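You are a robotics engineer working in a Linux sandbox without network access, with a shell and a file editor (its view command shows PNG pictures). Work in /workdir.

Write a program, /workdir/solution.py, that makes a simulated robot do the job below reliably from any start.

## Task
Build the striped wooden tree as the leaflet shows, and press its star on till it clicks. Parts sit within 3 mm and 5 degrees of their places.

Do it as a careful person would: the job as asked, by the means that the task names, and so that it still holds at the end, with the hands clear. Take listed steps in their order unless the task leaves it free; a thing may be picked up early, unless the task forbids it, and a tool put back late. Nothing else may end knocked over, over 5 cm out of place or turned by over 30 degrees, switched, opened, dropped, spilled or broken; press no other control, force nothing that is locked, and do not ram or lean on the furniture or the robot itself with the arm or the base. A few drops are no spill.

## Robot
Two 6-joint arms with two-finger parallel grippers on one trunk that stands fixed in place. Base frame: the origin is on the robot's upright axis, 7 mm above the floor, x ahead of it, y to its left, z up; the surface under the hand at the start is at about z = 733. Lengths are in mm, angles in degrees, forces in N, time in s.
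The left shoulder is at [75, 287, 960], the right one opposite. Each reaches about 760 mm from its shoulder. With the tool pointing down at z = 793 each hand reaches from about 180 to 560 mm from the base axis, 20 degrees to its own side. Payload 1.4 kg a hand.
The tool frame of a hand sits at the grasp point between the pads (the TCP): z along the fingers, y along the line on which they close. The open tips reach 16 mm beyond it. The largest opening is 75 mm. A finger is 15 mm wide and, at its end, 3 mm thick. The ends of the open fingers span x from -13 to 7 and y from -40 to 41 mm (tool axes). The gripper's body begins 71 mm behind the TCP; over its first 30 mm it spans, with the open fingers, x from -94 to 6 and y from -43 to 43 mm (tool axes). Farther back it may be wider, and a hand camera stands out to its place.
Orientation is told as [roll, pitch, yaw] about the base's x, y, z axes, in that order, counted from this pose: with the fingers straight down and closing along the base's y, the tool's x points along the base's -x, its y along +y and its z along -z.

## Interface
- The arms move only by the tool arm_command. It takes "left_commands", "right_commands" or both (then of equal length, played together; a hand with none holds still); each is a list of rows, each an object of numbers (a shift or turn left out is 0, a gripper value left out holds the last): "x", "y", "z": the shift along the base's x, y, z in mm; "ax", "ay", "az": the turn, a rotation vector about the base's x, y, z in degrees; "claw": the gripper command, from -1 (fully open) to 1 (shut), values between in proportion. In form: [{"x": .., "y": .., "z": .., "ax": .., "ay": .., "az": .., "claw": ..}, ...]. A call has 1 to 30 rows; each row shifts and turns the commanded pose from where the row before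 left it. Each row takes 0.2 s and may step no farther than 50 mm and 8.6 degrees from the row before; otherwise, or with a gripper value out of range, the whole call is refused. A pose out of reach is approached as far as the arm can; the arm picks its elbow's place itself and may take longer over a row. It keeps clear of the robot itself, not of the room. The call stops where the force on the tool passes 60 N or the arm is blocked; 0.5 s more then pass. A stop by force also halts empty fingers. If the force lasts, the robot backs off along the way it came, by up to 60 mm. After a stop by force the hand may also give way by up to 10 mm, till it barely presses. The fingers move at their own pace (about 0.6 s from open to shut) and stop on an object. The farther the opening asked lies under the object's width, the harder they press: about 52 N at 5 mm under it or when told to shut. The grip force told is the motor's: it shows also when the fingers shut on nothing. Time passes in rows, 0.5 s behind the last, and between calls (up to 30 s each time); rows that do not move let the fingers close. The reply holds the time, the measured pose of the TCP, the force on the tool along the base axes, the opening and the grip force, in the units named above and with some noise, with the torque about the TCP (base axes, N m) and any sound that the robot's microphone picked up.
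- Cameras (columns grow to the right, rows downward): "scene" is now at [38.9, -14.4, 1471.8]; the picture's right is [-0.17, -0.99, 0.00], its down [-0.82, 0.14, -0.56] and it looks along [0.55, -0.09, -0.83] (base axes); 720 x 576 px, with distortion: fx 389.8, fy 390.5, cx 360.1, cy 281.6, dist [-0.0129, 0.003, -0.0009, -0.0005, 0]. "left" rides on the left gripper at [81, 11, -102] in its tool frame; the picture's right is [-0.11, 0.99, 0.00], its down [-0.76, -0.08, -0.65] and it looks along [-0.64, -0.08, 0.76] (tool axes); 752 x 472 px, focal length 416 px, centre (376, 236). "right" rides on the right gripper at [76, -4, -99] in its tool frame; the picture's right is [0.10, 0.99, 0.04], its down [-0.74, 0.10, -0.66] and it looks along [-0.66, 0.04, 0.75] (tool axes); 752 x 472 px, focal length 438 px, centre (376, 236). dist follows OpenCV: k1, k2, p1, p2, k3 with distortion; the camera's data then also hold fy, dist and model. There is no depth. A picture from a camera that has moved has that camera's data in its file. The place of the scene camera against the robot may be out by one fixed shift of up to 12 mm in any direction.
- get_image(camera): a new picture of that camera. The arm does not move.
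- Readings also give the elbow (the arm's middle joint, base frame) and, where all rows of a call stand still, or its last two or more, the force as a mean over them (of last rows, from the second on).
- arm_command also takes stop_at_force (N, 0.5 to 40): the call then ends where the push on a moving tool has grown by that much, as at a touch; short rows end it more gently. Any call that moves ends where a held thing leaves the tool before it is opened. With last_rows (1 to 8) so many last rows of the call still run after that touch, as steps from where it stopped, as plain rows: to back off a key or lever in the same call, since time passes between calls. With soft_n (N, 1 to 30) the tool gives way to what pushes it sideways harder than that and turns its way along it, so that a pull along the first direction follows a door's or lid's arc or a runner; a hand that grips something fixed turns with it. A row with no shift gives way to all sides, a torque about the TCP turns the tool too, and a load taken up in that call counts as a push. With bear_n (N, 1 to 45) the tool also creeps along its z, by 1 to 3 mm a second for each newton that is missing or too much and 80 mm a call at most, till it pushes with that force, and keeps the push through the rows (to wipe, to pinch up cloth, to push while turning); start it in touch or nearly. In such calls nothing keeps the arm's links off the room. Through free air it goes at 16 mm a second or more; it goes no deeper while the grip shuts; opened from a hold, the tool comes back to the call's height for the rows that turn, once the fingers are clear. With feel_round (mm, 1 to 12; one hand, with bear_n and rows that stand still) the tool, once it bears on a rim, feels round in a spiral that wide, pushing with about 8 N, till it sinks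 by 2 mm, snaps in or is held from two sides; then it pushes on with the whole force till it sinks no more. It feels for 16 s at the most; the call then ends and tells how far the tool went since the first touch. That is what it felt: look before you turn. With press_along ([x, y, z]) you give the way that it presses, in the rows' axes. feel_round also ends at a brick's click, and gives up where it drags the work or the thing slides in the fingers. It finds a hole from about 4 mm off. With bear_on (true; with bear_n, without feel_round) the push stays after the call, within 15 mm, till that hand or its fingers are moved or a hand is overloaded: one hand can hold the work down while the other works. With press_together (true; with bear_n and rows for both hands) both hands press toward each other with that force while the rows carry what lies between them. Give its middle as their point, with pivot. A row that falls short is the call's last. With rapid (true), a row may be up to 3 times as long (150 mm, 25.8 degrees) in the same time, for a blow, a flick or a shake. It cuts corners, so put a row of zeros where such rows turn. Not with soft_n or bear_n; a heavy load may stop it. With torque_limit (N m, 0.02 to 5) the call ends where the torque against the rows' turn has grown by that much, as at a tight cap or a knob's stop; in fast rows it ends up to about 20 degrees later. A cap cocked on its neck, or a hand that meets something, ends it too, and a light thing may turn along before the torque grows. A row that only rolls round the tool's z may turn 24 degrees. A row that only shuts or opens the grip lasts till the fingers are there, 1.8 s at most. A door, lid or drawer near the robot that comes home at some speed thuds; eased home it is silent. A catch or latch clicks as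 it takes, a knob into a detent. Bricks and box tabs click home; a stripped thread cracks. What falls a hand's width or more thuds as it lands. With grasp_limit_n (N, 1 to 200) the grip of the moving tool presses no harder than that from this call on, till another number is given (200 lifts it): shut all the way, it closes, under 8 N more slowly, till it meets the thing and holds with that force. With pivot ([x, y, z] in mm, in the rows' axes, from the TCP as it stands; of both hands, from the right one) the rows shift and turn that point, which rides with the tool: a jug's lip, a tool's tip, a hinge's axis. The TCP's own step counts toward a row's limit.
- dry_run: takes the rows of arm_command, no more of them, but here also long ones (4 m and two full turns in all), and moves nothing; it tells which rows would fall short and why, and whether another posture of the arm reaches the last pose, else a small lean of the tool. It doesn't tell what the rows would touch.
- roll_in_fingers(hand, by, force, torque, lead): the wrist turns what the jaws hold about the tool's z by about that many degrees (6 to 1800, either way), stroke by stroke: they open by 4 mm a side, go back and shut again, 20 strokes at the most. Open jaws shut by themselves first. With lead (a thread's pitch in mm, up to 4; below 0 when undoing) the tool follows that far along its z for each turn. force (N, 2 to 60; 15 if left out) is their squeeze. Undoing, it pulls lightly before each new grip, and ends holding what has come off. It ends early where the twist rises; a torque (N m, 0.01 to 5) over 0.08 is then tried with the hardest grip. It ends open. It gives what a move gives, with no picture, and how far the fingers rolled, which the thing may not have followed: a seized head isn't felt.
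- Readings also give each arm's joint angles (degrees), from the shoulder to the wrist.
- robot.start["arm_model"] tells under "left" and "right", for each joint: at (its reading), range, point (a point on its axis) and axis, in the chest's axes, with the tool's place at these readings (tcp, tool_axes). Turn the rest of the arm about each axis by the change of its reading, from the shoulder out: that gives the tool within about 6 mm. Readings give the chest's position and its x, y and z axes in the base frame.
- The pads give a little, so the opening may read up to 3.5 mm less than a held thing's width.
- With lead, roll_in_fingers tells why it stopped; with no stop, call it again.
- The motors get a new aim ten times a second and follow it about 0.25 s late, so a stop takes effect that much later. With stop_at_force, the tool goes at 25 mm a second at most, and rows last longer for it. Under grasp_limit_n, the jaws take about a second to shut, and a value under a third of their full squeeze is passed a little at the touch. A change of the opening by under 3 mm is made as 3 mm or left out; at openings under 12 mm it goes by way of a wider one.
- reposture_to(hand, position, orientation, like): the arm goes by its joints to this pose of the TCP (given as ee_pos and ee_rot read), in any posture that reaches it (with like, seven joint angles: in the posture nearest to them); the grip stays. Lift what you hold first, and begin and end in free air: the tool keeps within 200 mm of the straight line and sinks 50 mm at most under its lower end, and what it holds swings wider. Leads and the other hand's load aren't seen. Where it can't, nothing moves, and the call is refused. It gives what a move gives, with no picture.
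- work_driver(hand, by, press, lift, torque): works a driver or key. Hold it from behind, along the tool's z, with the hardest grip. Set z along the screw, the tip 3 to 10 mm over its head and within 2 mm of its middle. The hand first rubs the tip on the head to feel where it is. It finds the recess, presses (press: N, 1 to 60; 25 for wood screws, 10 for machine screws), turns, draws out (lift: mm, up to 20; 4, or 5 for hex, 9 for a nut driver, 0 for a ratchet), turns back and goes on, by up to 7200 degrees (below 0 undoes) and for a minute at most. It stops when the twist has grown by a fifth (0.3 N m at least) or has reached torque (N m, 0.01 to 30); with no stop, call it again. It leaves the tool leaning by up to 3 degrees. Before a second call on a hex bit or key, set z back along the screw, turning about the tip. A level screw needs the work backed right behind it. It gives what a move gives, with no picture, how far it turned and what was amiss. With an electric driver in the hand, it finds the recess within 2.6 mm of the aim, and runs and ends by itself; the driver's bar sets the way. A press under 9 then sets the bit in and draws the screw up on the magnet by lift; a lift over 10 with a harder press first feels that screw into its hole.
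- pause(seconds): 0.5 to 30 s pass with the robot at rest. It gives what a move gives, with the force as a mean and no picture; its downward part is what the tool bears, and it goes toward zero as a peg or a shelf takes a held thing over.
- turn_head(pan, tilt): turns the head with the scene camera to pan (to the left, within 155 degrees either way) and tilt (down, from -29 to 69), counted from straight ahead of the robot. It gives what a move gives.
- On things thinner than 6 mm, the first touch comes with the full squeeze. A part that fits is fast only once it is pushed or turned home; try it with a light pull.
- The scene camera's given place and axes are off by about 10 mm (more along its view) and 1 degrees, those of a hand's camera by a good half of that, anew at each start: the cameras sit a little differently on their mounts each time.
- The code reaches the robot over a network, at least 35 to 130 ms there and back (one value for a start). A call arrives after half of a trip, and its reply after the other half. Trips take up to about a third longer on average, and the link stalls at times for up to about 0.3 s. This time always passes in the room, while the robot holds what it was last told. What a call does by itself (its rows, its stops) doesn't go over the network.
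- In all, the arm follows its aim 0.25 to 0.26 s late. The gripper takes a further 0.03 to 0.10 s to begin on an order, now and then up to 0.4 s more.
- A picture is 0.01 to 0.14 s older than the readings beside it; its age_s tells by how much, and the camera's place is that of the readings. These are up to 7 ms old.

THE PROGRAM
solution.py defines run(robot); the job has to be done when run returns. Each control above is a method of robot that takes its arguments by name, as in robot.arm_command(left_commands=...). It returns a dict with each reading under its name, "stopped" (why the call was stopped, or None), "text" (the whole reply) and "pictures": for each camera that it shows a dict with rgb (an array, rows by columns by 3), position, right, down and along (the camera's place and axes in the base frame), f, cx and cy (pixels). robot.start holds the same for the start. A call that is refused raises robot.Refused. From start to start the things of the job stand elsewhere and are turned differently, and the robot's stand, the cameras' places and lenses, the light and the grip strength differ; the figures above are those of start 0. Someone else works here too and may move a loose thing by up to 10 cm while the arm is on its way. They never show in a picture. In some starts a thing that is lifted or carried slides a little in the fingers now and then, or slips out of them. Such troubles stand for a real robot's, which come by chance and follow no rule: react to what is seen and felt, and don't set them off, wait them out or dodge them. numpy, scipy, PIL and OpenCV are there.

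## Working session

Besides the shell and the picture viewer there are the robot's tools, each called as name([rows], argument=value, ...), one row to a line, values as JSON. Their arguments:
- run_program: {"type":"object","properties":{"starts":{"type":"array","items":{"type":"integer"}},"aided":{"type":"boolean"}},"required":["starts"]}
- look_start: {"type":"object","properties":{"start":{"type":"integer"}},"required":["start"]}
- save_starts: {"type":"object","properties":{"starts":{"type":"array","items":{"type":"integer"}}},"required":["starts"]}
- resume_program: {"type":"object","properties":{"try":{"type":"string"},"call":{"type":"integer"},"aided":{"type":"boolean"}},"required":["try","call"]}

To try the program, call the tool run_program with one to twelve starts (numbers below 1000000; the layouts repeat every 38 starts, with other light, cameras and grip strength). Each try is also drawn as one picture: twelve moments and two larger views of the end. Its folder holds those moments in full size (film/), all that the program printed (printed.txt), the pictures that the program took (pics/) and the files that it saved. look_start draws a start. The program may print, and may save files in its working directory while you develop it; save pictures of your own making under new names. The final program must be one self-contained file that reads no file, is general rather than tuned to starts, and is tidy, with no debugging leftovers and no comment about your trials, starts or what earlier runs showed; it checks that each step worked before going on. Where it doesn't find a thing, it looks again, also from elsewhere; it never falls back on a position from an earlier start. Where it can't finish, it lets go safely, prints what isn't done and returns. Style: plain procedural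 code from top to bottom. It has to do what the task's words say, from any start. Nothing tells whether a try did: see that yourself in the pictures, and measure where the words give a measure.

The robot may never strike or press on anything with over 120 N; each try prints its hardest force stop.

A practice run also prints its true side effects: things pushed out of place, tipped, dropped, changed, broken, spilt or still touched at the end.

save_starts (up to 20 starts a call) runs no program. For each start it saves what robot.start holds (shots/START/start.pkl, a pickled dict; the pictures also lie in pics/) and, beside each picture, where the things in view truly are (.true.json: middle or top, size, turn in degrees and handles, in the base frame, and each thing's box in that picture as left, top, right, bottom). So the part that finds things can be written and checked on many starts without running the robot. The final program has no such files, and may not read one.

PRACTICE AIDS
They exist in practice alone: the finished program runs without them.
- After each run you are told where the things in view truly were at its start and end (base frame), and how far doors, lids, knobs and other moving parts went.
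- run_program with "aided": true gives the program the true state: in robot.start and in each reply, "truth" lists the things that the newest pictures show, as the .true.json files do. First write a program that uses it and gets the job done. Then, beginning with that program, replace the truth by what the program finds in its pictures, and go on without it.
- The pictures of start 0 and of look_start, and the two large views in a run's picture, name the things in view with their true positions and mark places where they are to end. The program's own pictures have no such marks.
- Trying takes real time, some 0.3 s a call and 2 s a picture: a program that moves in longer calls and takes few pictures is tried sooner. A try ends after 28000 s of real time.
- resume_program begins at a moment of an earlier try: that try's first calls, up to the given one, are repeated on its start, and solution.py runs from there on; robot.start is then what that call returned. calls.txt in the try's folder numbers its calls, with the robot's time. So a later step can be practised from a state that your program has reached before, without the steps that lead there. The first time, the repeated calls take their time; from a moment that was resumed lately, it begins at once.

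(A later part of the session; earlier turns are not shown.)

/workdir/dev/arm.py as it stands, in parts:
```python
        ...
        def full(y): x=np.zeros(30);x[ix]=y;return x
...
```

```bash
cd /workdir && cat dev/shapes0.py && cat dev/vis0.py
```

```text
def ring(half_x, half_y, z):
    return np.array([[half_x, -half_y, z], [half_x, half_y, z], [-half_x, half_y, z], [-half_x, -half_y, z]], float)

def loft(rings):
    """Edges (two ends, two face normals) of a body through rings that run anticlockwise about its axis."""
    axis = unit(rings[-1].mean(0) - rings[0].mean(0))
    count = len(rings[0])
    sides = [unit(np.cross(np.roll(a, -1, 0) - a, b - a)) for a, b in zip(rings, rings[1:])]
    layers = [np.tile(-axis, (count, 1))] + sides + [np.tile(axis, (count, 1))]
    edges = []
    for k, points in enumerate(rings):
        for i in range(count):
            edges.append([points[i], points[(i + 1) % count], layers[k][i], layers[k + 1][i]])
            if k < len(sides):
                edges.append([points[i], rings[k + 1][i], sides[k][i - 1], sides[k][i]])
    return edges

def rim(points, way):
    normal = np.array([0, 0, way], float)
    return [[a, b, normal, normal] for a, b in zip(points, np.roll(points, -1, 0))]

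def make_shape(edges, bodies):
    planes = [np.unique(ConvexHull(body).equations.round(5), axis=0) for body in bodies]
    return {"edges": np.array(edges), "bodies": bodies, "planes": planes, "corners": np.vstack(bodies)}

SL='green red teal orange cream purple blue pink'.split()
D0=dict(l0=168.,dl=17.6,run=17.6,w=23.45,h=17.3,hx=14.3,hy=7.4,tl=33.2,tw=23.45,th=25.2,fl=127.3,fw=88.,fh=21.5,px=13.5,py=6.6,ph=201.8,cx=9.5,cy=2.2,ch=2.5,
 sR=28.2,sr=12.6,st=13.6,sc=37.4,bx=19.6,by=15.6,bh=11.,r1=.5,r2=2.2,r3=.4,r4=.4,r5=.7)
def shapes(D):
    S={}
    def block(a,b,w,h):
        r=[ring(a/2,w/2,0),ring(b/2,w/2,h)]
        return make_shape(loft(r)+rim(ring(D['hx']/2,D['hy']/2,h),1)+rim(ring(D['hx']/2,D['hy']/2,0),-1),[np.vstack(r)])
    for i,n in enumerate(SL):
        L=D['l0']-i*D['dl']; S[n]=block(L,L-D['run'],D['w'],D['h'])
    S['trunk']=block(D['tl'],D['tl'],D['tw'],D['th'])
    pl=[ring(D['fl']/2,D['fw']/2,0),ring(D['fl']/2,D['fw']/2,D['fh'])]
    po=[ring(D['px']/2,D['py']/2,D['fh']),ring(D['px']/2,D['py']/2,D['ph']-D['ch']),ring(D['cx']/2,D['cy']/2,D['ph'])]
    S['foot']=make_shape(loft(pl)+loft(po),[np.vstack(pl),np.vstack(po)])
    a=np.radians(36*np.arange(10));r=np.where(np.arange(10)%2,D['sr'],D['sR'])
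    fs=[np.c_[r*np.sin(a),np.full(10,y),D['sc']+r*np.cos(a)] for y in(-D['st']/2,D['st']/2)]
    so=[ring(D['bx']/2,D['by']/2,0),ring(D['bx']/2,D['by']/2,D['bh'])]
    kites=[np.vstack([np.vstack([f[[i-1,i,i+1]],f.mean(0)]) for f in fs]) for i in range(0,10,2)]
    ed=[e for e in loft(fs) if not any(abs(p[0])<1 and p[2]<D['sc'] for p in e[:2])]
    S['star']=make_shape(ed+loft(so),kites+[np.vstack(so),np.vstack([ring(6,D['st']/2-.3,D['bh']),ring(6,D['st']/2-.3,D['sc'])])])
    for n in S: S[n]['r']=np.full(len(S[n]['edges']),D[{'foot':'r3','star':'r4','trunk':'r5'}.get(n,'r1')])
    S['foot']['r'][:12]=D['r2']
    return S
def given_pose(p):
    u,_,v=np.linalg.svd(np.c_[p['right'],p['down'],p['along']])
    return pose(p['position'],u@v)
def project(p,pts):
    z=np.maximum(pts[...,2],5.);x=pts[...,0]/z;y=pts[...,1]/z
    if 'dist' in p:
        k1,k2,p1,p2,k3=p['dist'][:5];r=np.minimum(x*x+y*y,3);g=1+r*(k1+r*(k2+r*k3))
        x,y=x*g+2*p1*x*y+p2*(r+2*x*x),y*g+p1*(r+2*y*y)+2*p2*x*y
    return np.stack([p['f']*x+p['cx'],p.get('fy',p['f'])*y+p['cy']],-1)
def short(n):
    return n.split()[0] if 'slat' in n else n.split()[-1]
def truth_poses(lists):
    T={}
    for l in lists:
        for t in l:
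            if 'size' in t and 'tree' in t['name']: T[short(t['name'])]=t
    s=np.mean([T[n]['size'][i]/v for n,i,v in(('foot',2,202),('green',0,168),('red',0,150.4),('foot',0,127)) if n in T])
    if 'board' in T: s=T['board']['size'][0]/780
    return {n:pose([*t['centre'][:2],t['foot_top_z'][0]],turn((0,0,t['yaw']))) for n,t in T.items() if t['tilt']<2},s,T
def ramp(v,lo,hi): return np.clip((v-lo)/(hi-lo),0,1)
# hue, hue tolerance, least saturation, most saturation, least and most brightness (logs, against the board's grey)
COL={'green':(130,30,.16,9,-1.6,.35),'red':(2,19,.55,9,-1.2,.8),'teal':(185,20,.24,9,-1.2,.6),'orange':(31,12,.62,9,-.4,1.2),
     'cream':(35,180,-1,.4,.15,2),'purple':(270,28,.24,9,-1.4,.6),'blue':(222,17,.3,9,-1.4,.8),'pink':(332,16,.34,9,-.8,1),
     'star':(50,10,.62,9,-.5,1.2),'trunk':(20,24,.2,.75,-1.6,.1),'foot':(24,26,.2,.9,-1.2,.35)}
def tones(rgb,grey):
    L=np.log((cv2.GaussianBlur(rgb.astype(np.float32),(0,0),.8)+8)/(np.float32(grey)+8))
    a=L[...,0]-(L[...,1]+L[...,2])/2;b=.866*(L[...,1]-L[...,2])
    return np.degrees(np.arctan2(b,a)),np.hypot(a,b),L.max(-1)
def likeness(t,name):
    h,tol,s0,s1,v0,v1=COL[name]
    off=abs((t[0]-h+180)%360-180)
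    return (ramp(off,tol+5,tol-5)*ramp(t[1],s0-.07,s0+.07)*ramp(t[1],s1+.1,s1-.1)*ramp(t[2],v0-.1,v0+.1)*ramp(t[2],v1+.1,v1-.1)).astype(np.float32)
def hidden(points,solids):
    out=np.zeros(len(points),bool)
    for pl in solids:
        sl=points@pl[:,:3].T
        t=-(pl[:,3]+.15)/np.where(abs(sl)<1e-9,1e-9,sl)
        out|=np.where(sl<0,t,0).max(1)<np.minimum(np.where(sl>=0,t,1).min(1),1)
    return out
def solids_of(shape,frame,s):
    o=[]
    for pl in shape['planes']:
        n=pl[:,:3]@frame[:3,:3].T;o.append(np.c_[n,pl[:,3]*s-n@frame[:3,3]])
    return o
def samples(p,shape,frame,s,others):
    E=shape['edges'];ends=carried(frame,E[:,:2]*s);N=E[:,2:]@frame[:3,:3].T
    fac=-(N*unit(ends.mean(1))[:,None]).sum(-1)
    px=project(p,ends);ln=length(px[:,1]-px[:,0])
    use=(fac.max(1)>.1)&((fac.min(1)<0)|(fac.min(1)>.15))&(ends[...,2].min(1)>20)&(ln>4)
    cnt=np.where(use,np.clip((ln-3)/3.5,1,40),0).astype(int)
    e=np.repeat(np.arange(len(E)),cnt)
    if not len(e): return None
    t=np.concatenate([(1.5+(np.arange(c)+.5)/c*(l-3))/l for c,l in zip(cnt,ln) if c])
    pts=ends[e,0]+t[:,None]*(ends[e,1]-ends[e,0]);u=project(p,pts)
    tan=unit(px[e,1]-px[e,0]);nor=np.c_[-tan[:,1],tan[:,0]]
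    nor*=np.where(((project(p,pts+N[e].sum(1))-u)*nor).sum(1)<0,-1,1)[:,None]
    H,W=p['rgb'].shape[:2]
    ok=(u>4).all(1)&(u<[W-5,H-5]).all(1)&~hidden(pts,solids_of(shape,frame,s)+others)
    if 'mask' in p: ok&=p['mask'][np.clip(u[:,1],0,H-1).astype(int),np.clip(u[:,0],0,W-1).astype(int)]==0
    if ok.sum()<6: return None
    Nl=E[:,2:];m=unit(np.cross(E[:,1]-E[:,0],ends.mean(1)@frame[:3,:3]));m*=np.sign((m*Nl.sum(1)).sum(1))[:,None]
    m=np.where((fac.min(1)<0)[:,None],m,unit(Nl.sum(1)))
    rd=m-Nl.sum(1)/np.maximum(1+(Nl[:,0]*Nl[:,1]).sum(1),.4)[:,None]
    return dict(rd=rd[e][ok],e=e[ok],t=t[ok],u=u[ok],n=nor[ok],sil=(fac.min(1)<0)[e][ok])
def find(p,like,sm,R):
    k=np.arange(-R-3,R+3.1,.5);n=sm['n'];tan=np.c_[-n[:,1],n[:,0]]
    g=(sm['u'][:,None]+k[:,None]*n[:,None]).astype(np.float32)
    prof=sum(cv2.remap(p['img'],g+np.float32(d*tan[:,None]),None,cv2.INTER_CUBIC,borderMode=cv2.BORDER_REPLICATE) for d in(-1.2,0,1.2))/3
    own=cv2.remap(like,g,None,cv2.INTER_LINEAR)
    gr=length(prof[:,7:-3]-prof[:,3:-7]) # centres 5..-5
    c=gr[:,1:-1];ins=np.maximum(own[:,:-12],own[:,3:-9]);outs=np.minimum(own[:,12:],own[:,9:-3])
    col=np.where(sm['sil'][:,None],(.15+ins)*(1.25-outs),np.maximum(ins,own[:,12:])+.1)
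    sc=np.sqrt(c)*col*np.exp(-.7*(k[6:-6]/R)**2)*((c>=gr[:,:-2])&(c>gr[:,2:]))
    b=sc.argmax(1);i=np.arange(len(b));l,m,r=gr[i,b],gr[i,b+1],gr[i,b+2]
    off=k[6:-6][b]+.25*(l-r)/np.minimum(l-2*m+r,-1e-6)
    w=ramp(m,6,30)*(sc[i,b]>0)*ramp(col[i,b],.1,.5)
    return sm['u']+np.where(w>0,off,0)[:,None]*n,w
def silhouette(p,shape,frame,s):
    m=np.zeros(p['rgb'].shape[:2],np.uint8)
    for b in shape['bodies']:
        q=carried(frame,b*s)
        if q[:,2].min()>20: cv2.fillConvexPoly(m,cv2.convexHull(project(p,q).round().astype(np.int32)),1)
    return m
```

```bash
cd /workdir && cat dev/fing2.py && cat dev/ba.py && cat dev/arm.py
```

```text
import cv2,numpy as np,pickle
exec(open('src/a_geom.py').read());exec(open('dev/kin.py').read());exec(open('dev/vis0.py').read())
np.set_printoptions(precision=2,suppress=True,linewidth=170)
V=[];Ms=[]
for s in range(40):
    d=pickle.load(open(f'shots/{s}/start.pkl','rb'))
    for h in('right','left'):
        p=d['pictures'][h];Ms.append(inverse(pose(d[h+'_ee_pos'],rmat(d[h+'_ee_rot'])))@given_pose(p));V.append((p,len(Ms)-1,d[h+'_grip_width']))
for l in pickle.load(open('runs/006_start0/log.pkl','rb')):
    if l['cam']=='right' and 20<l['read']['right_grip_width']<70: V.append((l['pic'],0,l['read']['right_grip_width']))
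G0=np.array([[[-42,0,-35.7],[-10.7,0,8.7]],[[-4,0,15],[2,0,15]],[[4.3,.7,15.7],[4.3,1.9,15.7]],[[5.6,3,13],[5.6,6.4,-6]],[[5.6,7.4,-12.5],[5.6,21,-44.8]],[[5.6,23.4,-50],[5.6,24,-56]],[[3,-12,-53],[3,-30,-53]]],float)
OUT=np.array([[0,-1,0],[0,-1,1],[0,0,1],[0,1,0],[0,1,0],[0,1,0],[0,0,1]],float);CNT=[24,5,3,10,24,6,10]
G=G0.copy();X=np.zeros((len(Ms),6))
idx=[(e,sg,t) for e in range(7) for sg in(-1,1) for t in np.linspace(0,1,CNT[e]) if e<6 or sg<0]
e,sg,t=map(np.array,zip(*idx));mir=np.c_[np.ones(len(e)),sg,np.ones(len(e))]
def P(G,w,t=t): return (G[e,0]+t[:,None]*(G[e,1]-G[e,0])+[0,w/2,0])*mir
for it,R in enumerate((24,24,16,8,5,4,3,3,3,2,2,2,2)):
    ng=G.size;nx=ng+X.size;H=np.zeros((nx,nx));g=np.zeros(nx);rr=[]
    for p,m,w in V:
        f=lambda G,x,o=0:project(p,carried(inverse(nudged(Ms[m],x)),P(G,w)+o))
        u=f(G,X[m]);tan=unit(f(G,X[m],(G[e,1]-G[e,0])*mir*.01)-u);n=np.c_[-tan[:,1],tan[:,0]];n*=np.sign(((f(G,X[m],OUT[e]*mir)-u)*n).sum(1))[:,None]
        p['img']=p['rgb'].astype(np.float32)
        q=f(G,X[m],[0,-9,0]*mir)[e==4].astype(int).clip(0,[751,471]);dark=np.median(p['img'][q[:,1],q[:,0]],0)
        tn=tones(p['rgb'],dark);like=(ramp(tn[1],.2,.1)*ramp(tn[2],.5,.25)).astype(np.float32)
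        to,wt=find(p,like,dict(u=u,n=n,sil=np.ones(len(u),bool)),R);del p['img']
        r=((u-to)*n).sum(1)
        J=np.array([((f(G+.01*k.reshape(G.shape),X[m])-u)*n).sum(1) for k in np.eye(ng)]+[((f(G,X[m]+.01*k)-u)*n).sum(1) for k in np.eye(6)]).T/.01
        rr.append(np.where(wt>.3,r,np.nan));wt=wt/(1+(r/(R/3))**2)/R**2;ix=np.r_[:ng,ng+6*m:ng+6*m+6];H[np.ix_(ix,ix)]+=J.T@(J*wt[:,None]);g[ix]+=J.T@(wt*r)
    pr=np.r_[np.full(ng,1 if it>1 else 1e4),np.tile(1/np.array([2.5,2.5,3.5,.4,.4,.4])**2,len(Ms))]
    H+=np.diag(pr);g+=pr*np.r_[(G-G0).ravel(),X.ravel()]
    x=-np.linalg.solve(H,g);G+=x[:ng].reshape(G.shape);X+=x[ng:].reshape(X.shape)
    G0=G.copy();rr=np.array(rr);0 and print(R,np.nanmedian(abs(rr)))
print(G.reshape(-1,6));print(X.mean(0),X.std(0),abs(X).max(0));print([np.nanmedian(rr[:,(e==k)&(sg==s)]).round(2) for k in range(6) for s in(-1,1)],[np.nanmedian(abs(rr[:,(e==k)])).round(2) for k in range(7)])
print(X[4:6])

print(np.nanmedian(rr[:,(e==0)],0));print(np.nanmedian(rr[:,(e==5)],0));print(np.nanmedian(rr[:,(e==3)],0))for f in('src/a_geom.py','dev/shapes0.py','dev/vis0.py'): exec(open(f).read())
import json,pickle,sys,os
from scipy.optimize import least_squares
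np.set_printoptions(precision=2,suppress=True,linewidth=170)
run=sys.argv[1];st=int(run.split('start')[1])
log=[l for l in pickle.load(open(run+'/log.pkl','rb')) if l['cam']!='scene']
if st==0: log=log[:11]+log[11:12]
P,s,T=truth_poses([json.load(open(f'shots/{st}/pics/000_{k}.true.json'))['things'] for k in('scene','left','right')])
D=dict(D0);SH=shapes(D);names=[n for n in SH if n in P]
z0=np.median([P[n][2,3] for n in names])
for n in names:P[n][2,3]=z0
for c in('left','right'):
    ims=[l['pic']['rgb'] for l in log if l['cam']==c]
    if not ims: continue
    m=(np.median([i.max(2) for i in ims],0)<.72*np.median(np.median([i.max(2)[:150] for i in ims],0))).astype(np.uint8)
    m=cv2.dilate(cv2.morphologyEx(m,cv2.MORPH_OPEN,np.ones((3,3))),np.ones((11,11)))
    for l in log:
        if l['cam']==c: l['pic']['mask']=m
def pts(n,sm,SH): E=SH[n]['edges'];return (E[sm['e'],0]+sm['t'][:,None]*(E[sm['e'],1]-E[sm['e'],0])+sm['rd']*SH[n]['r'][sm['e'],None])*s
def corr(l,R):
    p=l['pic'];Ci=inverse(l['C']);o=[]
    sol={n:solids_of(SH[n],Ci@P[n],s) for n in names}
    p['img']=p['rgb'].astype(np.float32);tn=tones(p['rgb'],l['grey'])
    for n in names:
        sm=samples(p,SH[n],Ci@P[n],s,[x for k in names if k!=n for x in sol[k]])
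        if sm is None or (st==0 and n=='star' and l['i']>10): continue
        sm['to'],sm['w']=find(p,likeness(tn,n),sm,R);o.append((n,sm))
    del p['img']
    return o
def res(l,C,P,SH):
    Ci=inverse(C)
    return np.concatenate([((project(l['pic'],carried(Ci@P[n],pts(n,sm,SH)))-sm['to'])*sm['n']).sum(1) for n,sm in l['co']]+[np.zeros(0)])
for i,l in enumerate(log):
    p=l['pic'];C0=given_pose(p);l['C0']=C0;l['i']=i
    bx={short(t['name']):t['box'] for t in l['truth'] if 'box' in t and short(t['name']) in names}
    def rb(x):
        C=inverse(nudged(C0,x));o=[]
        for n,b in bx.items():
            u=project(p,carried(C@P[n],SH[n]['corners']*s));o+=list(np.r_[u.min(0),u.max(0)]-b)
        return np.r_[o,x[:3]/15,x[3:]/4]
    r=least_squares(rb,np.zeros(6),loss='soft_l1');r=least_squares(rb,r.x,loss='cauchy');l['C']=nudged(C0,r.x)
    A=np.max([silhouette(p,SH[n],inverse(l['C'])@P[n],s) for n in names],0)
    rg=(cv2.dilate(A,np.ones((61,61)))>0)&(cv2.dilate(A,np.ones((11,11)))==0)&(p['mask']==0)
    px=p['rgb'][rg].astype(float);px=px[np.log((px[:,0]+8)/(px[:,2]+8))<.25]
    l['grey']=np.median(px,0) if len(px)>50 else np.array([128,128,120.])
    for R in(10,6,4):
        l['co']=corr(l,R);w=np.concatenate([sm['w'] for n,sm in l['co']]+[np.zeros(0)])
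        r=least_squares(lambda x:np.r_[w*res(l,nudged(l['C'],x),P,SH),x/5],np.zeros(6),loss='cauchy',f_scale=R/6);l['C']=nudged(l['C'],r.x)
free=[k for k in D if k not in('l0',)] if len(sys.argv)>2 else []
P0={n:P[n].copy() for n in names}
for it,R in enumerate((4,3,2,2,2)):
    ng=3*len(names)+len(free);nx=ng+6*len(log);H=np.eye(nx)*.02;g=np.zeros(nx);rr=[]
    var=[({**P,n:nudged(P[n],.01*np.eye(6)[k])},SH) for n in names for k in(0,1,5)]+[(P,shapes({**D,k:D[k]+.01})) for k in free]
    for i,l in enumerate(log):
        l['co']=corr(l,R);w=np.concatenate([sm['w'] for n,sm in l['co']]+[np.zeros(0)]);r=res(l,l['C'],P,SH)
        J=np.array([res(l,l['C'],*v)-r for v in var]+[res(l,nudged(l['C'],.01*e),P,SH)-r for e in np.eye(6)]).T/.01
        rr+=list(r[w>.5]);w=w/(1+(r/(R/4))**2);ix=np.r_[:ng,ng+6*i:ng+6*i+6];h=J.T@(J*w[:,None]);H[np.ix_(ix,ix)]+=h;g[ix]+=J.T@(w*r);l['H']=h[-6:,-6:]
    for j,n in enumerate(names):
        H[3*j:3*j+3,3*j:3*j+3]+=np.eye(3)*10;g[3*j:3*j+3]+=10*step_between(P0[n],P[n])[[0,1,5]]
    x=-np.linalg.solve(H,g)
    for j,n in enumerate(names): P[n]=nudged(P[n],[x[3*j],x[3*j+1],0,0,0,x[3*j+2]])
    for j,k in enumerate(free): D[k]+=x[3*len(names)+j]
    SH=shapes(D)
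    for i,l in enumerate(log): l['C']=nudged(l['C'],x[ng+6*i:ng+6*i+6])
print('s',s,'median',np.median(np.abs(rr)),len(rr),'posedev',np.std([step_between(P0[n],P[n])[[0,1,5]] for n in names],0))
print({k:round(float(D[k]),2) for k in free})
pickle.dump([dict(cam=l['cam'],C=l['C'],C0=l['C0'],H=l['H'],read=l['read']) for l in log],open(run+'/ba.pkl','wb'))
pickle.dump((P,s),open(run+'/ba_P.pkl','wb'))

ims=[]
for l in log[:6]+log[24:30]:
    l['co']=corr(l,2);im=l['pic']['rgb'][...,::-1].copy();im[l['pic']['mask']>0,2]=120
    for n,sm in l['co']:
        for u in sm['u']: cv2.circle(im,tuple(u.round().astype(int)),1,(0,255,0),-1)
    ims.append(cv2.resize(im,None,fx=.7,fy=.7,interpolation=cv2.INTER_AREA))
if len(ims)==12: cv2.imwrite('dev/a.png',np.vstack([np.hstack(ims[k:k+3]) for k in range(0,12,3)]))
exec(open('src/a_geom.py').read());exec(open('dev/kin.py').read())
import pickle,sys
from scipy.optimize import least_squares
np.set_printoptions(precision=2,suppress=True,linewidth=190,floatmode='fixed',sign=' ')
def grav(h,q):
    p,R,P,A=fk(h,q,True)
    ms=[(1.47,(P[1]+P[2])/2,1),(.98,(P[2]+P[3])/2,2),(.47,P[3]*.3+P[4]*.7-A[4]*40,3),(.4,P[4]+A[5]*37,4),(.6,p+R@[-40,0,-95],5)]
    return np.array([sum(A[j]@np.cross((c-P[j])/1000,[0,0,-9.81*m]) for m,c,k in ms if k>=j) for j in range(6)])
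for run in sys.argv[1:]:
  L=pickle.load(open(run+'/ba.pkl','rb'))
  for h in('right','left'):
    l=[a for a in L if a['cam']==h]
    for a in l:
        a['T']=pose(a['read'][h+'_ee_pos'],rmat(a['read'][h+'_ee_rot']));a['q']=ik(h,a['T'][:3,3],a['T'][:3,:3]);a['g']=grav(h,a['q'])
        a['W']=np.linalg.cholesky(np.linalg.inv(np.linalg.inv(a['H']+1e-4*np.eye(6))*2+np.diag([.3]*3+[.1]*3)**2)).T
    M=inverse(l[0]['T'])@l[0]['C0']
    def err(x,a):
        q=a['q']+x[:6]+x[12:18]*a['g']+x[18:24]*np.tanh(a['g']/.1)+x[24:30]*(a['q']-[0,30,90,60,90,0])/100
        return step_between(a['C'],nudged(pose(*fk(h,q))@M,x[6:12]))
    for name,ix in(('off+cam',np.r_[:12]),('+flex',np.r_[:18]),('+lash',np.r_[:24]),('+gain',np.r_[:30])):
        def full(y): x=np.zeros(30);x[ix]=y;return x
        r=least_squares(lambda y:np.r_[np.concatenate([a['W']@err(full(y),a) for a in l]),y/5],np.zeros(len(ix)),loss='soft_l1')
        e=np.array([err(full(r.x),a) for a in l])
        print(run[-6:],h,name,'%.0f'%r.cost,np.median(abs(e),0),'|',r.x if name in('+flex','+gain') else '')
```

View /workdir/start0/pics/000_scene.png

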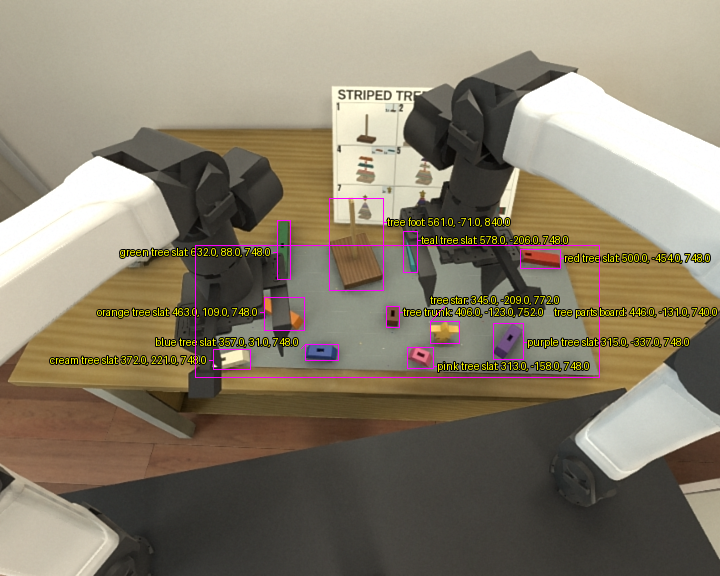

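```bash
cd /workdir && tail -45 solution.py && python -c "
import pickle,numpy as np
np.set_printoptions(precision=2,suppress=True,linewidth=170,floatmode='fixed',sign=' ')
L=pickle.load(open('runs/010_start2/ctl.pkl','rb'))
print(len(L))
import cv2
im=np.full((900,1800,3),255,np.uint8)
for h,hold,a,dq,t in L:
    for j in range(6):
        cx,cy=150+300*j,150+300*hold
        cv2.line(im,(cx-140,cy),(cx+140,cy),(200,200,200));cv2.line(im,(cx,cy-140),(cx,cy+140),(200,200,200))
        for k in range(-3,4):
            cv2.line(im,(cx+50*k,cy-4),(cx+50*k,cy+4),(0,0,0)); cv2.line(im,(cx-4,cy+50*k),(cx+4,cy+50*k),(0,0,0))
for h,hold,a,dq,t in L:
    for j in range(6):
        cx,cy=150+300*j,150+300*hold
        cv2.circle(im,(int(cx+50*a[j]),int(cy-100*dq[j])),2,(0,0,255) if h=='left' else (255,0,0),-1)
cv2.imwrite('dev/a.png',im)
"; ls runs/006_start0 runs/006_start0/pics runs/009_start2/pics | head -120
```

```text
    r=dict(zip(('x','y','z','ax','ay','az'),map(float,np.r_[d,rv]/n)))
    if claw is not None: r['claw']=claw
    return [dict(r) for _ in range(n)]
def show(h,tag=''):
    L=S.last
    ex=[(k,v) for k,v in L.items() if not k.startswith(('left_','right_','chest','head','left joints','right joints')) and k not in('t','text','truth','pictures','stopped')]
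    print(h,tag,'->',L[h+'_ee_pos'],L[h+'_ee_rot'],'F',L[h+'_force'],'w',L[h+'_grip_width'],L['stopped'],L['t'],ex or '')
def raw(h,rs,tag='',**kw):
    S.last=S.r.arm_command(**{h+'_commands':rs},**kw); show(h,tag); return S.last
def go(h,p,rpy,step=45,claw=None,**kw):
    R=rmat(rpy) if np.ndim(rpy)==1 else rpy
    if margin(h,p,R)<1: print('UNREACHABLE',h,p,rpy,ik(h,np.array(p,float),R)); return
    rs=rows(h,p,R,step,claw)
    for i in range(0,len(rs),30):
        S.last=S.r.arm_command(**{h+'_commands':rs[i:i+30]},**kw)
    S.cmd[h]=[np.array(p,float),R]
    show(h,'cmd %s %s'%(np.round(p,1),np.round(Rot.from_matrix(R@R0).as_euler('xyz',degrees=True),1)))
    return S.last
def pic(c):
    r=S.r.get_image(camera=c)
    S.log.append(dict(cam=c,pic=r['pictures'][c],truth=r.get('truth'),read={k:v for k,v in S.last.items() if k not in('pictures','truth','text')}))
    return r['pictures'][c]
def save(): pickle.dump(S.log,open('log.pkl','wb'))
def run(robot):
    import sys; sys.stdout=open('out.txt','w',buffering=1); init(robot)
    out=[];rng=np.random.default_rng(0)
    for h,y in(('right',-50),('left',50)):
        o='left' if h=='right' else 'right'
        go(o,[280,-y*8,1000],[0,-10,0])
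        p=np.array([400,y,1000.]);R=rmat([0,-30,0])
        go(h,p,R)
        q0=ik(h,p,R);r=S.last
        for k in range(150):
            q=ik(h,np.array(r[h+'_ee_pos']),rmat(r[h+'_ee_rot']))
            sg=np.sign(q0-q+rng.normal(0,1,6))
            a=sg*rng.uniform([.3,.6,.6,.5,.5,.5],[1.5,2.2,2.2,3,3,3])
            hold=k%3
            rs=[]
            for qq in [q+a]*(1+hold)+[q+a*.3]:
                pp,RR=fk(h,qq);rs+=rows(h,pp,RR,n=1);S.cmd[h]=[pp,RR]
            try: r=robot.arm_command(**{h+'_commands':rs})
            except robot.Refused: S.cmd[h]=old;continue
            old=S.cmd[h]
            out.append((h,hold,a,ik(h,np.array(r[h+'_ee_pos']),rmat(r[h+'_ee_rot']))-q,r['t']))
    pickle.dump(out,open('ctl.pkl','wb'))
300
runs/006_start0:
ba.pkl
ba_P.pkl
calls.txt
film
film.png
log.pkl
pics
printed.txt
solution.py

runs/006_start0/pics:
000_left.json
000_left.png
000_right.json
000_right.png
000_scene.json
000_scene.png
003_right.json
003_right.png
005_right.json
005_right.png
008_right.json
008_right.png
010_right.json
010_right.png
013_right.json
013_right.png
015_right.json
015_right.png
017_right.json
017_right.png
020_right.json
020_right.png
022_right.json
022_right.png
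023_right.json
023_right.png
025_right.json
025_right.png
028_right.json
028_right.png
030_right.json
030_right.png
032_right.json
032_right.png
035_right.json
035_right.png
037_right.json
037_right.png
039_right.json
039_right.png
041_right.json
041_right.png
044_right.json
044_right.png
046_right.json
046_right.png
048_right.json
048_right.png
049_scene.json
049_scene.png
051_left.json
051_left.png
053_left.json
053_left.png
056_left.json
056_left.png
057_scene.json
057_scene.png
059_right.json
059_right.png
061_right.json
061_right.png
063_right.json
063_right.png
065_right.json
065_right.png
068_right.json
068_right.png
070_right.json
070_right.png
071_left.json
071_left.png

runs/009_start2/pics:
000_left.json
000_left.png
000_right.json
000_right.png
000_scene.json
000_scene.png
003_scene.json
003_scene.png
004_scene.json
004_scene.png
007_right.json
007_right.png
011_right.json
011_right.png
015_right.json
015_right.png
018_right.json
018_right.png
023_right.json
023_right.png
028_right.json
028_right.png
031_right.json
031_right.png
035_right.json
035_right.png
038_right.json
038_right.png
042_right.json
042_right.png
047_right.json
047_right.png
051_right.json
051_right.png
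```

View /workdir/dev/a.png

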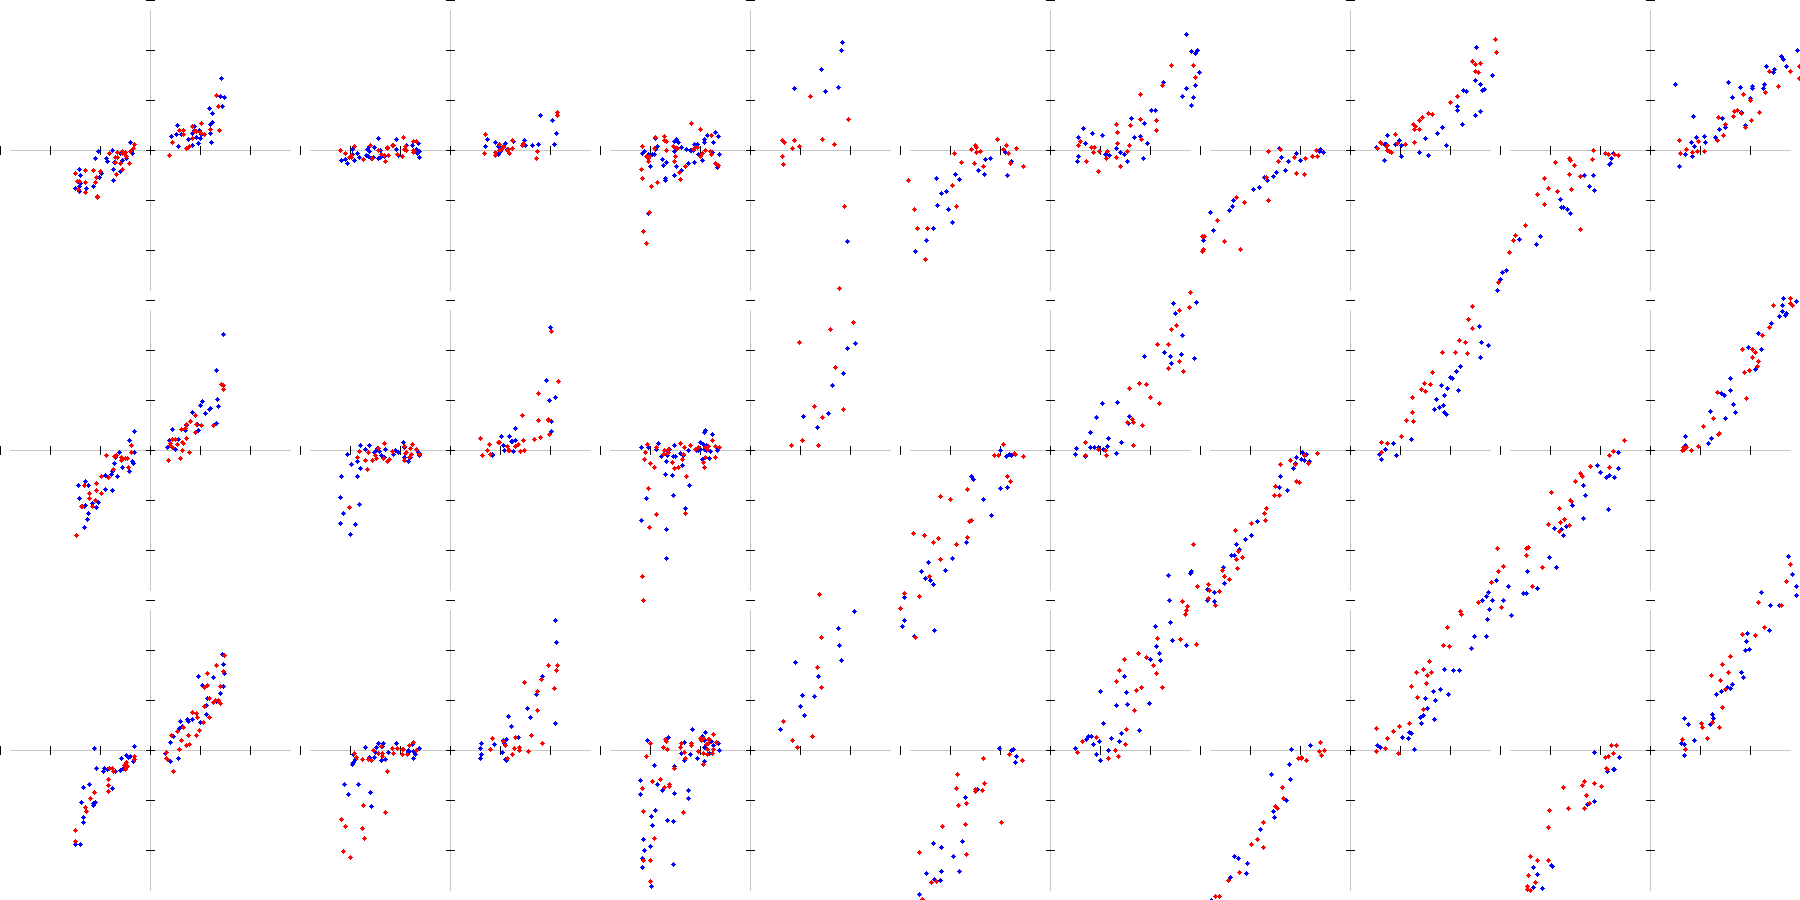

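```bash
cd /workdir && cat dev/mont.py && python dev/mont.py dev/a.png 3 0.8 0 runs/009_start2/pics/004_scene.png runs/009_start7/pics/004_scene.png runs/009_start9/pics/004_scene.png && python dev/mont.py dev/b.png 3 0.8 1 runs/006_start0/pics/{003,005,013,020,028,037,044}_right.png runs/009_start7/pics/0{11,15}_right.png; cat runs/009_start2/pics/004_scene.json; cat shots/0/pics/000_scene.true.json | head -c 1500
```

```text
import sys,cv2,numpy as np
# usage: mont.py out cols scale rot files...
out,cols,sc,rot=sys.argv[1],int(sys.argv[2]),float(sys.argv[3]),int(sys.argv[4])
ims=[]
for f in sys.argv[5:]:
    i=cv2.imread(f)
    if rot and 'scene' not in f: i=i[::-1,::-1].copy()
    i=cv2.resize(i,None,fx=sc,fy=sc,interpolation=cv2.INTER_CUBIC if sc>1 else cv2.INTER_AREA)
    cv2.putText(i,f.split('/')[-1][:-4],(3,14),0,.5,(0,255,255),1)
    ims.append(i)
H=max(i.shape[0] for i in ims);W=max(i.shape[1] for i in ims)
ims=[np.pad(i,((0,H-i.shape[0]),(0,W-i.shape[1]),(0,0))) for i in ims]
while len(ims)%cols: ims.append(ims[0]*0)
cv2.imwrite(out,np.vstack([np.hstack(ims[k:k+cols]) for k in range(0,len(ims),cols)]))
{"position": [39.0, -16.3, 1472.2], "right": [-0.1881, -0.9822, 0.0], "down": [-0.8126, 0.1556, -0.5616], "along": [0.5516, -0.1056, -0.8274], "f": 303.2, "cx": 380.3, "cy": 301.1, "fy": 304.5, "dist": [0.0482, 0.0077, 0.0014, -0.0001, 0], "model": "radial", "age_s": 0.029}{"time_s": 0.0, "things": [{"name": "tree foot", "centre": [561.0, -71.0, 840.0], "size": [127.0, 88.0, 202.0], "yaw": -173.0, "tilt": 0, "foot_top_z": [739.0, 941.0], "box": [329, 198, 383, 290]}, {"name": "tree trunk", "centre": [406.0, -123.0, 752.0], "size": [33.0, 23.0, 25.0], "yaw": 164.0, "tilt": 0, "foot_top_z": [739.0, 764.0], "box": [386, 306, 399, 327]}, {"name": "green tree slat",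 "centre": [632.0, 88.0, 748.0], "size": [168.0, 23.0, 18.0], "yaw": -5.0, "tilt": 0, "foot_top_z": [739.0, 756.0], "box": [277, 220, 290, 279]}, {"name": "red tree slat", "centre": [500.0, -454.0, 748.0], "size": [150.0, 23.0, 18.0], "yaw": 68.0, "tilt": 0, "foot_top_z": [739.0, 756.0], "box": [520, 249, 560, 268]}, {"name": "teal tree slat", "centre": [578.0, -206.0, 748.0], "size": [133.0, 23.0, 18.0], "yaw": 175.0, "tilt": 0, "foot_top_z": [739.0, 756.0], "box": [403, 231, 417, 272]}, {"name": "orange tree slat", "centre": [463.0, 109.0, 748.0], "size": [115.0, 23.0, 18.0], "yaw": 49.0, "tilt": 0, "foot_top_z": [739.0, 756.0], "box": [264, 297, 304, 330]}, {"name": "cream tree slat", "centre": [372.0, 221.0, 748.0], "size": [97.0, 23.0, 18.0], "yaw": -84.0, "tilt": 0, "foot_top_z": [739.0, 756.0], "box": [213, 349, 250, 369]}, {"name": "purple tree slat", "centre": [315.0, -337.0, 748.0], "size": [80.0, 23.0, 18.0], "yaw": 131.0, "tilt": 0, "foot_top_z": [739.0, 756.0], "box": [493, 323, 523, 359]}, {"name": "blue tree slat", "centre": [357.0, 31.0, 748.0], "size": [62.0, 23.0, 18.0],[ WARN:0@0.127] global loadsave.cpp:275 findDecoder imread_('runs/009_start7/pics/015_right.png'): can't open/read file: check file path/integrity
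Traceback (most recent call last):
  File "/workdir/dev/mont.py", line 7, in <module>
    if rot and 'scene' not in f: i=i[::-1,::-1].copy()
                                   ~^^^^^^^^^^^
TypeError: 'NoneType' object is not subscriptable
```

View /workdir/dev/a.png

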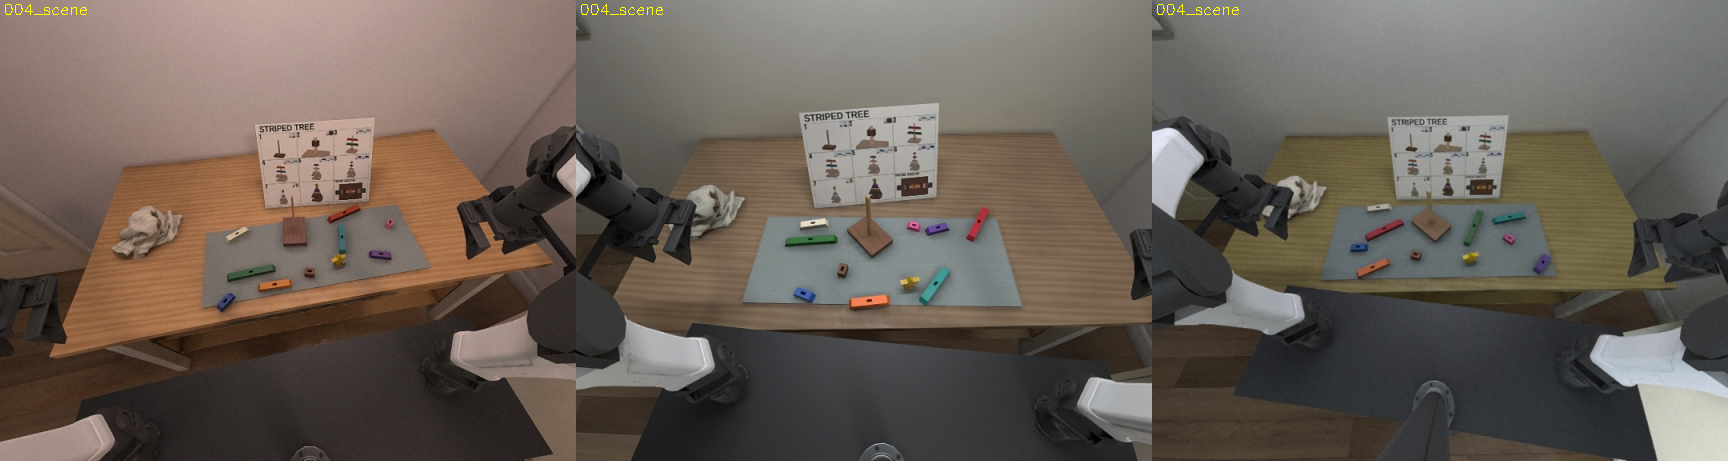

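View /workdir/dev/b.png

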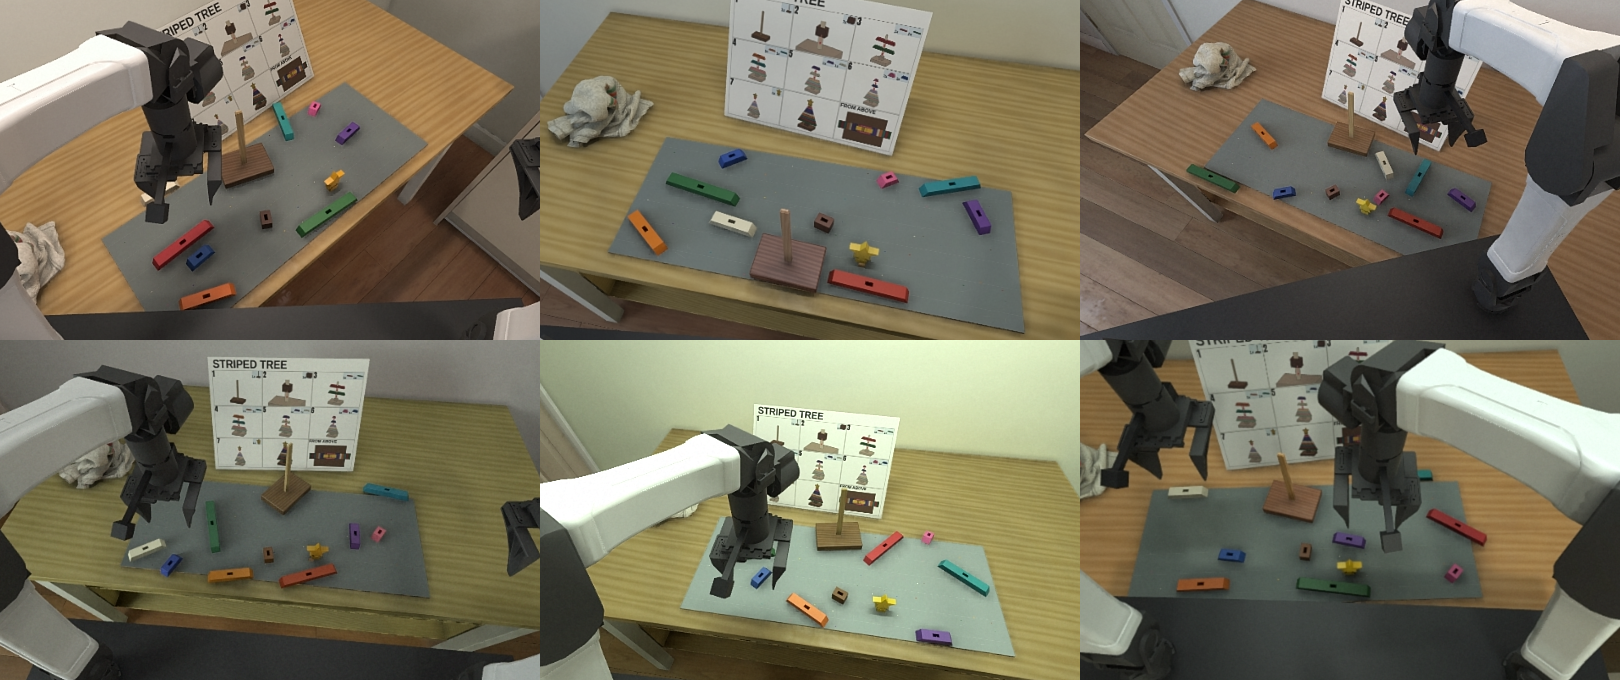

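```bash
cd /workdir && python dev/mont.py dev/b.png 3 0.8 1 runs/006_start0/pics/{003,005,013,020,028,037,044}_right.png runs/006_start0/pics/{051,056}_left.png; cat runs/006_start0/pics/003_right.json
```

```text
{"position": [270.0, -194.0, 965.4], "right": [0.0895, 0.9956, -0.0281], "down": [0.748, -0.0485, 0.6619], "along": [0.6576, -0.0802, -0.7491], "f": 437.5, "cx": 376.0, "cy": 236.0, "age_s": 0.101}
```

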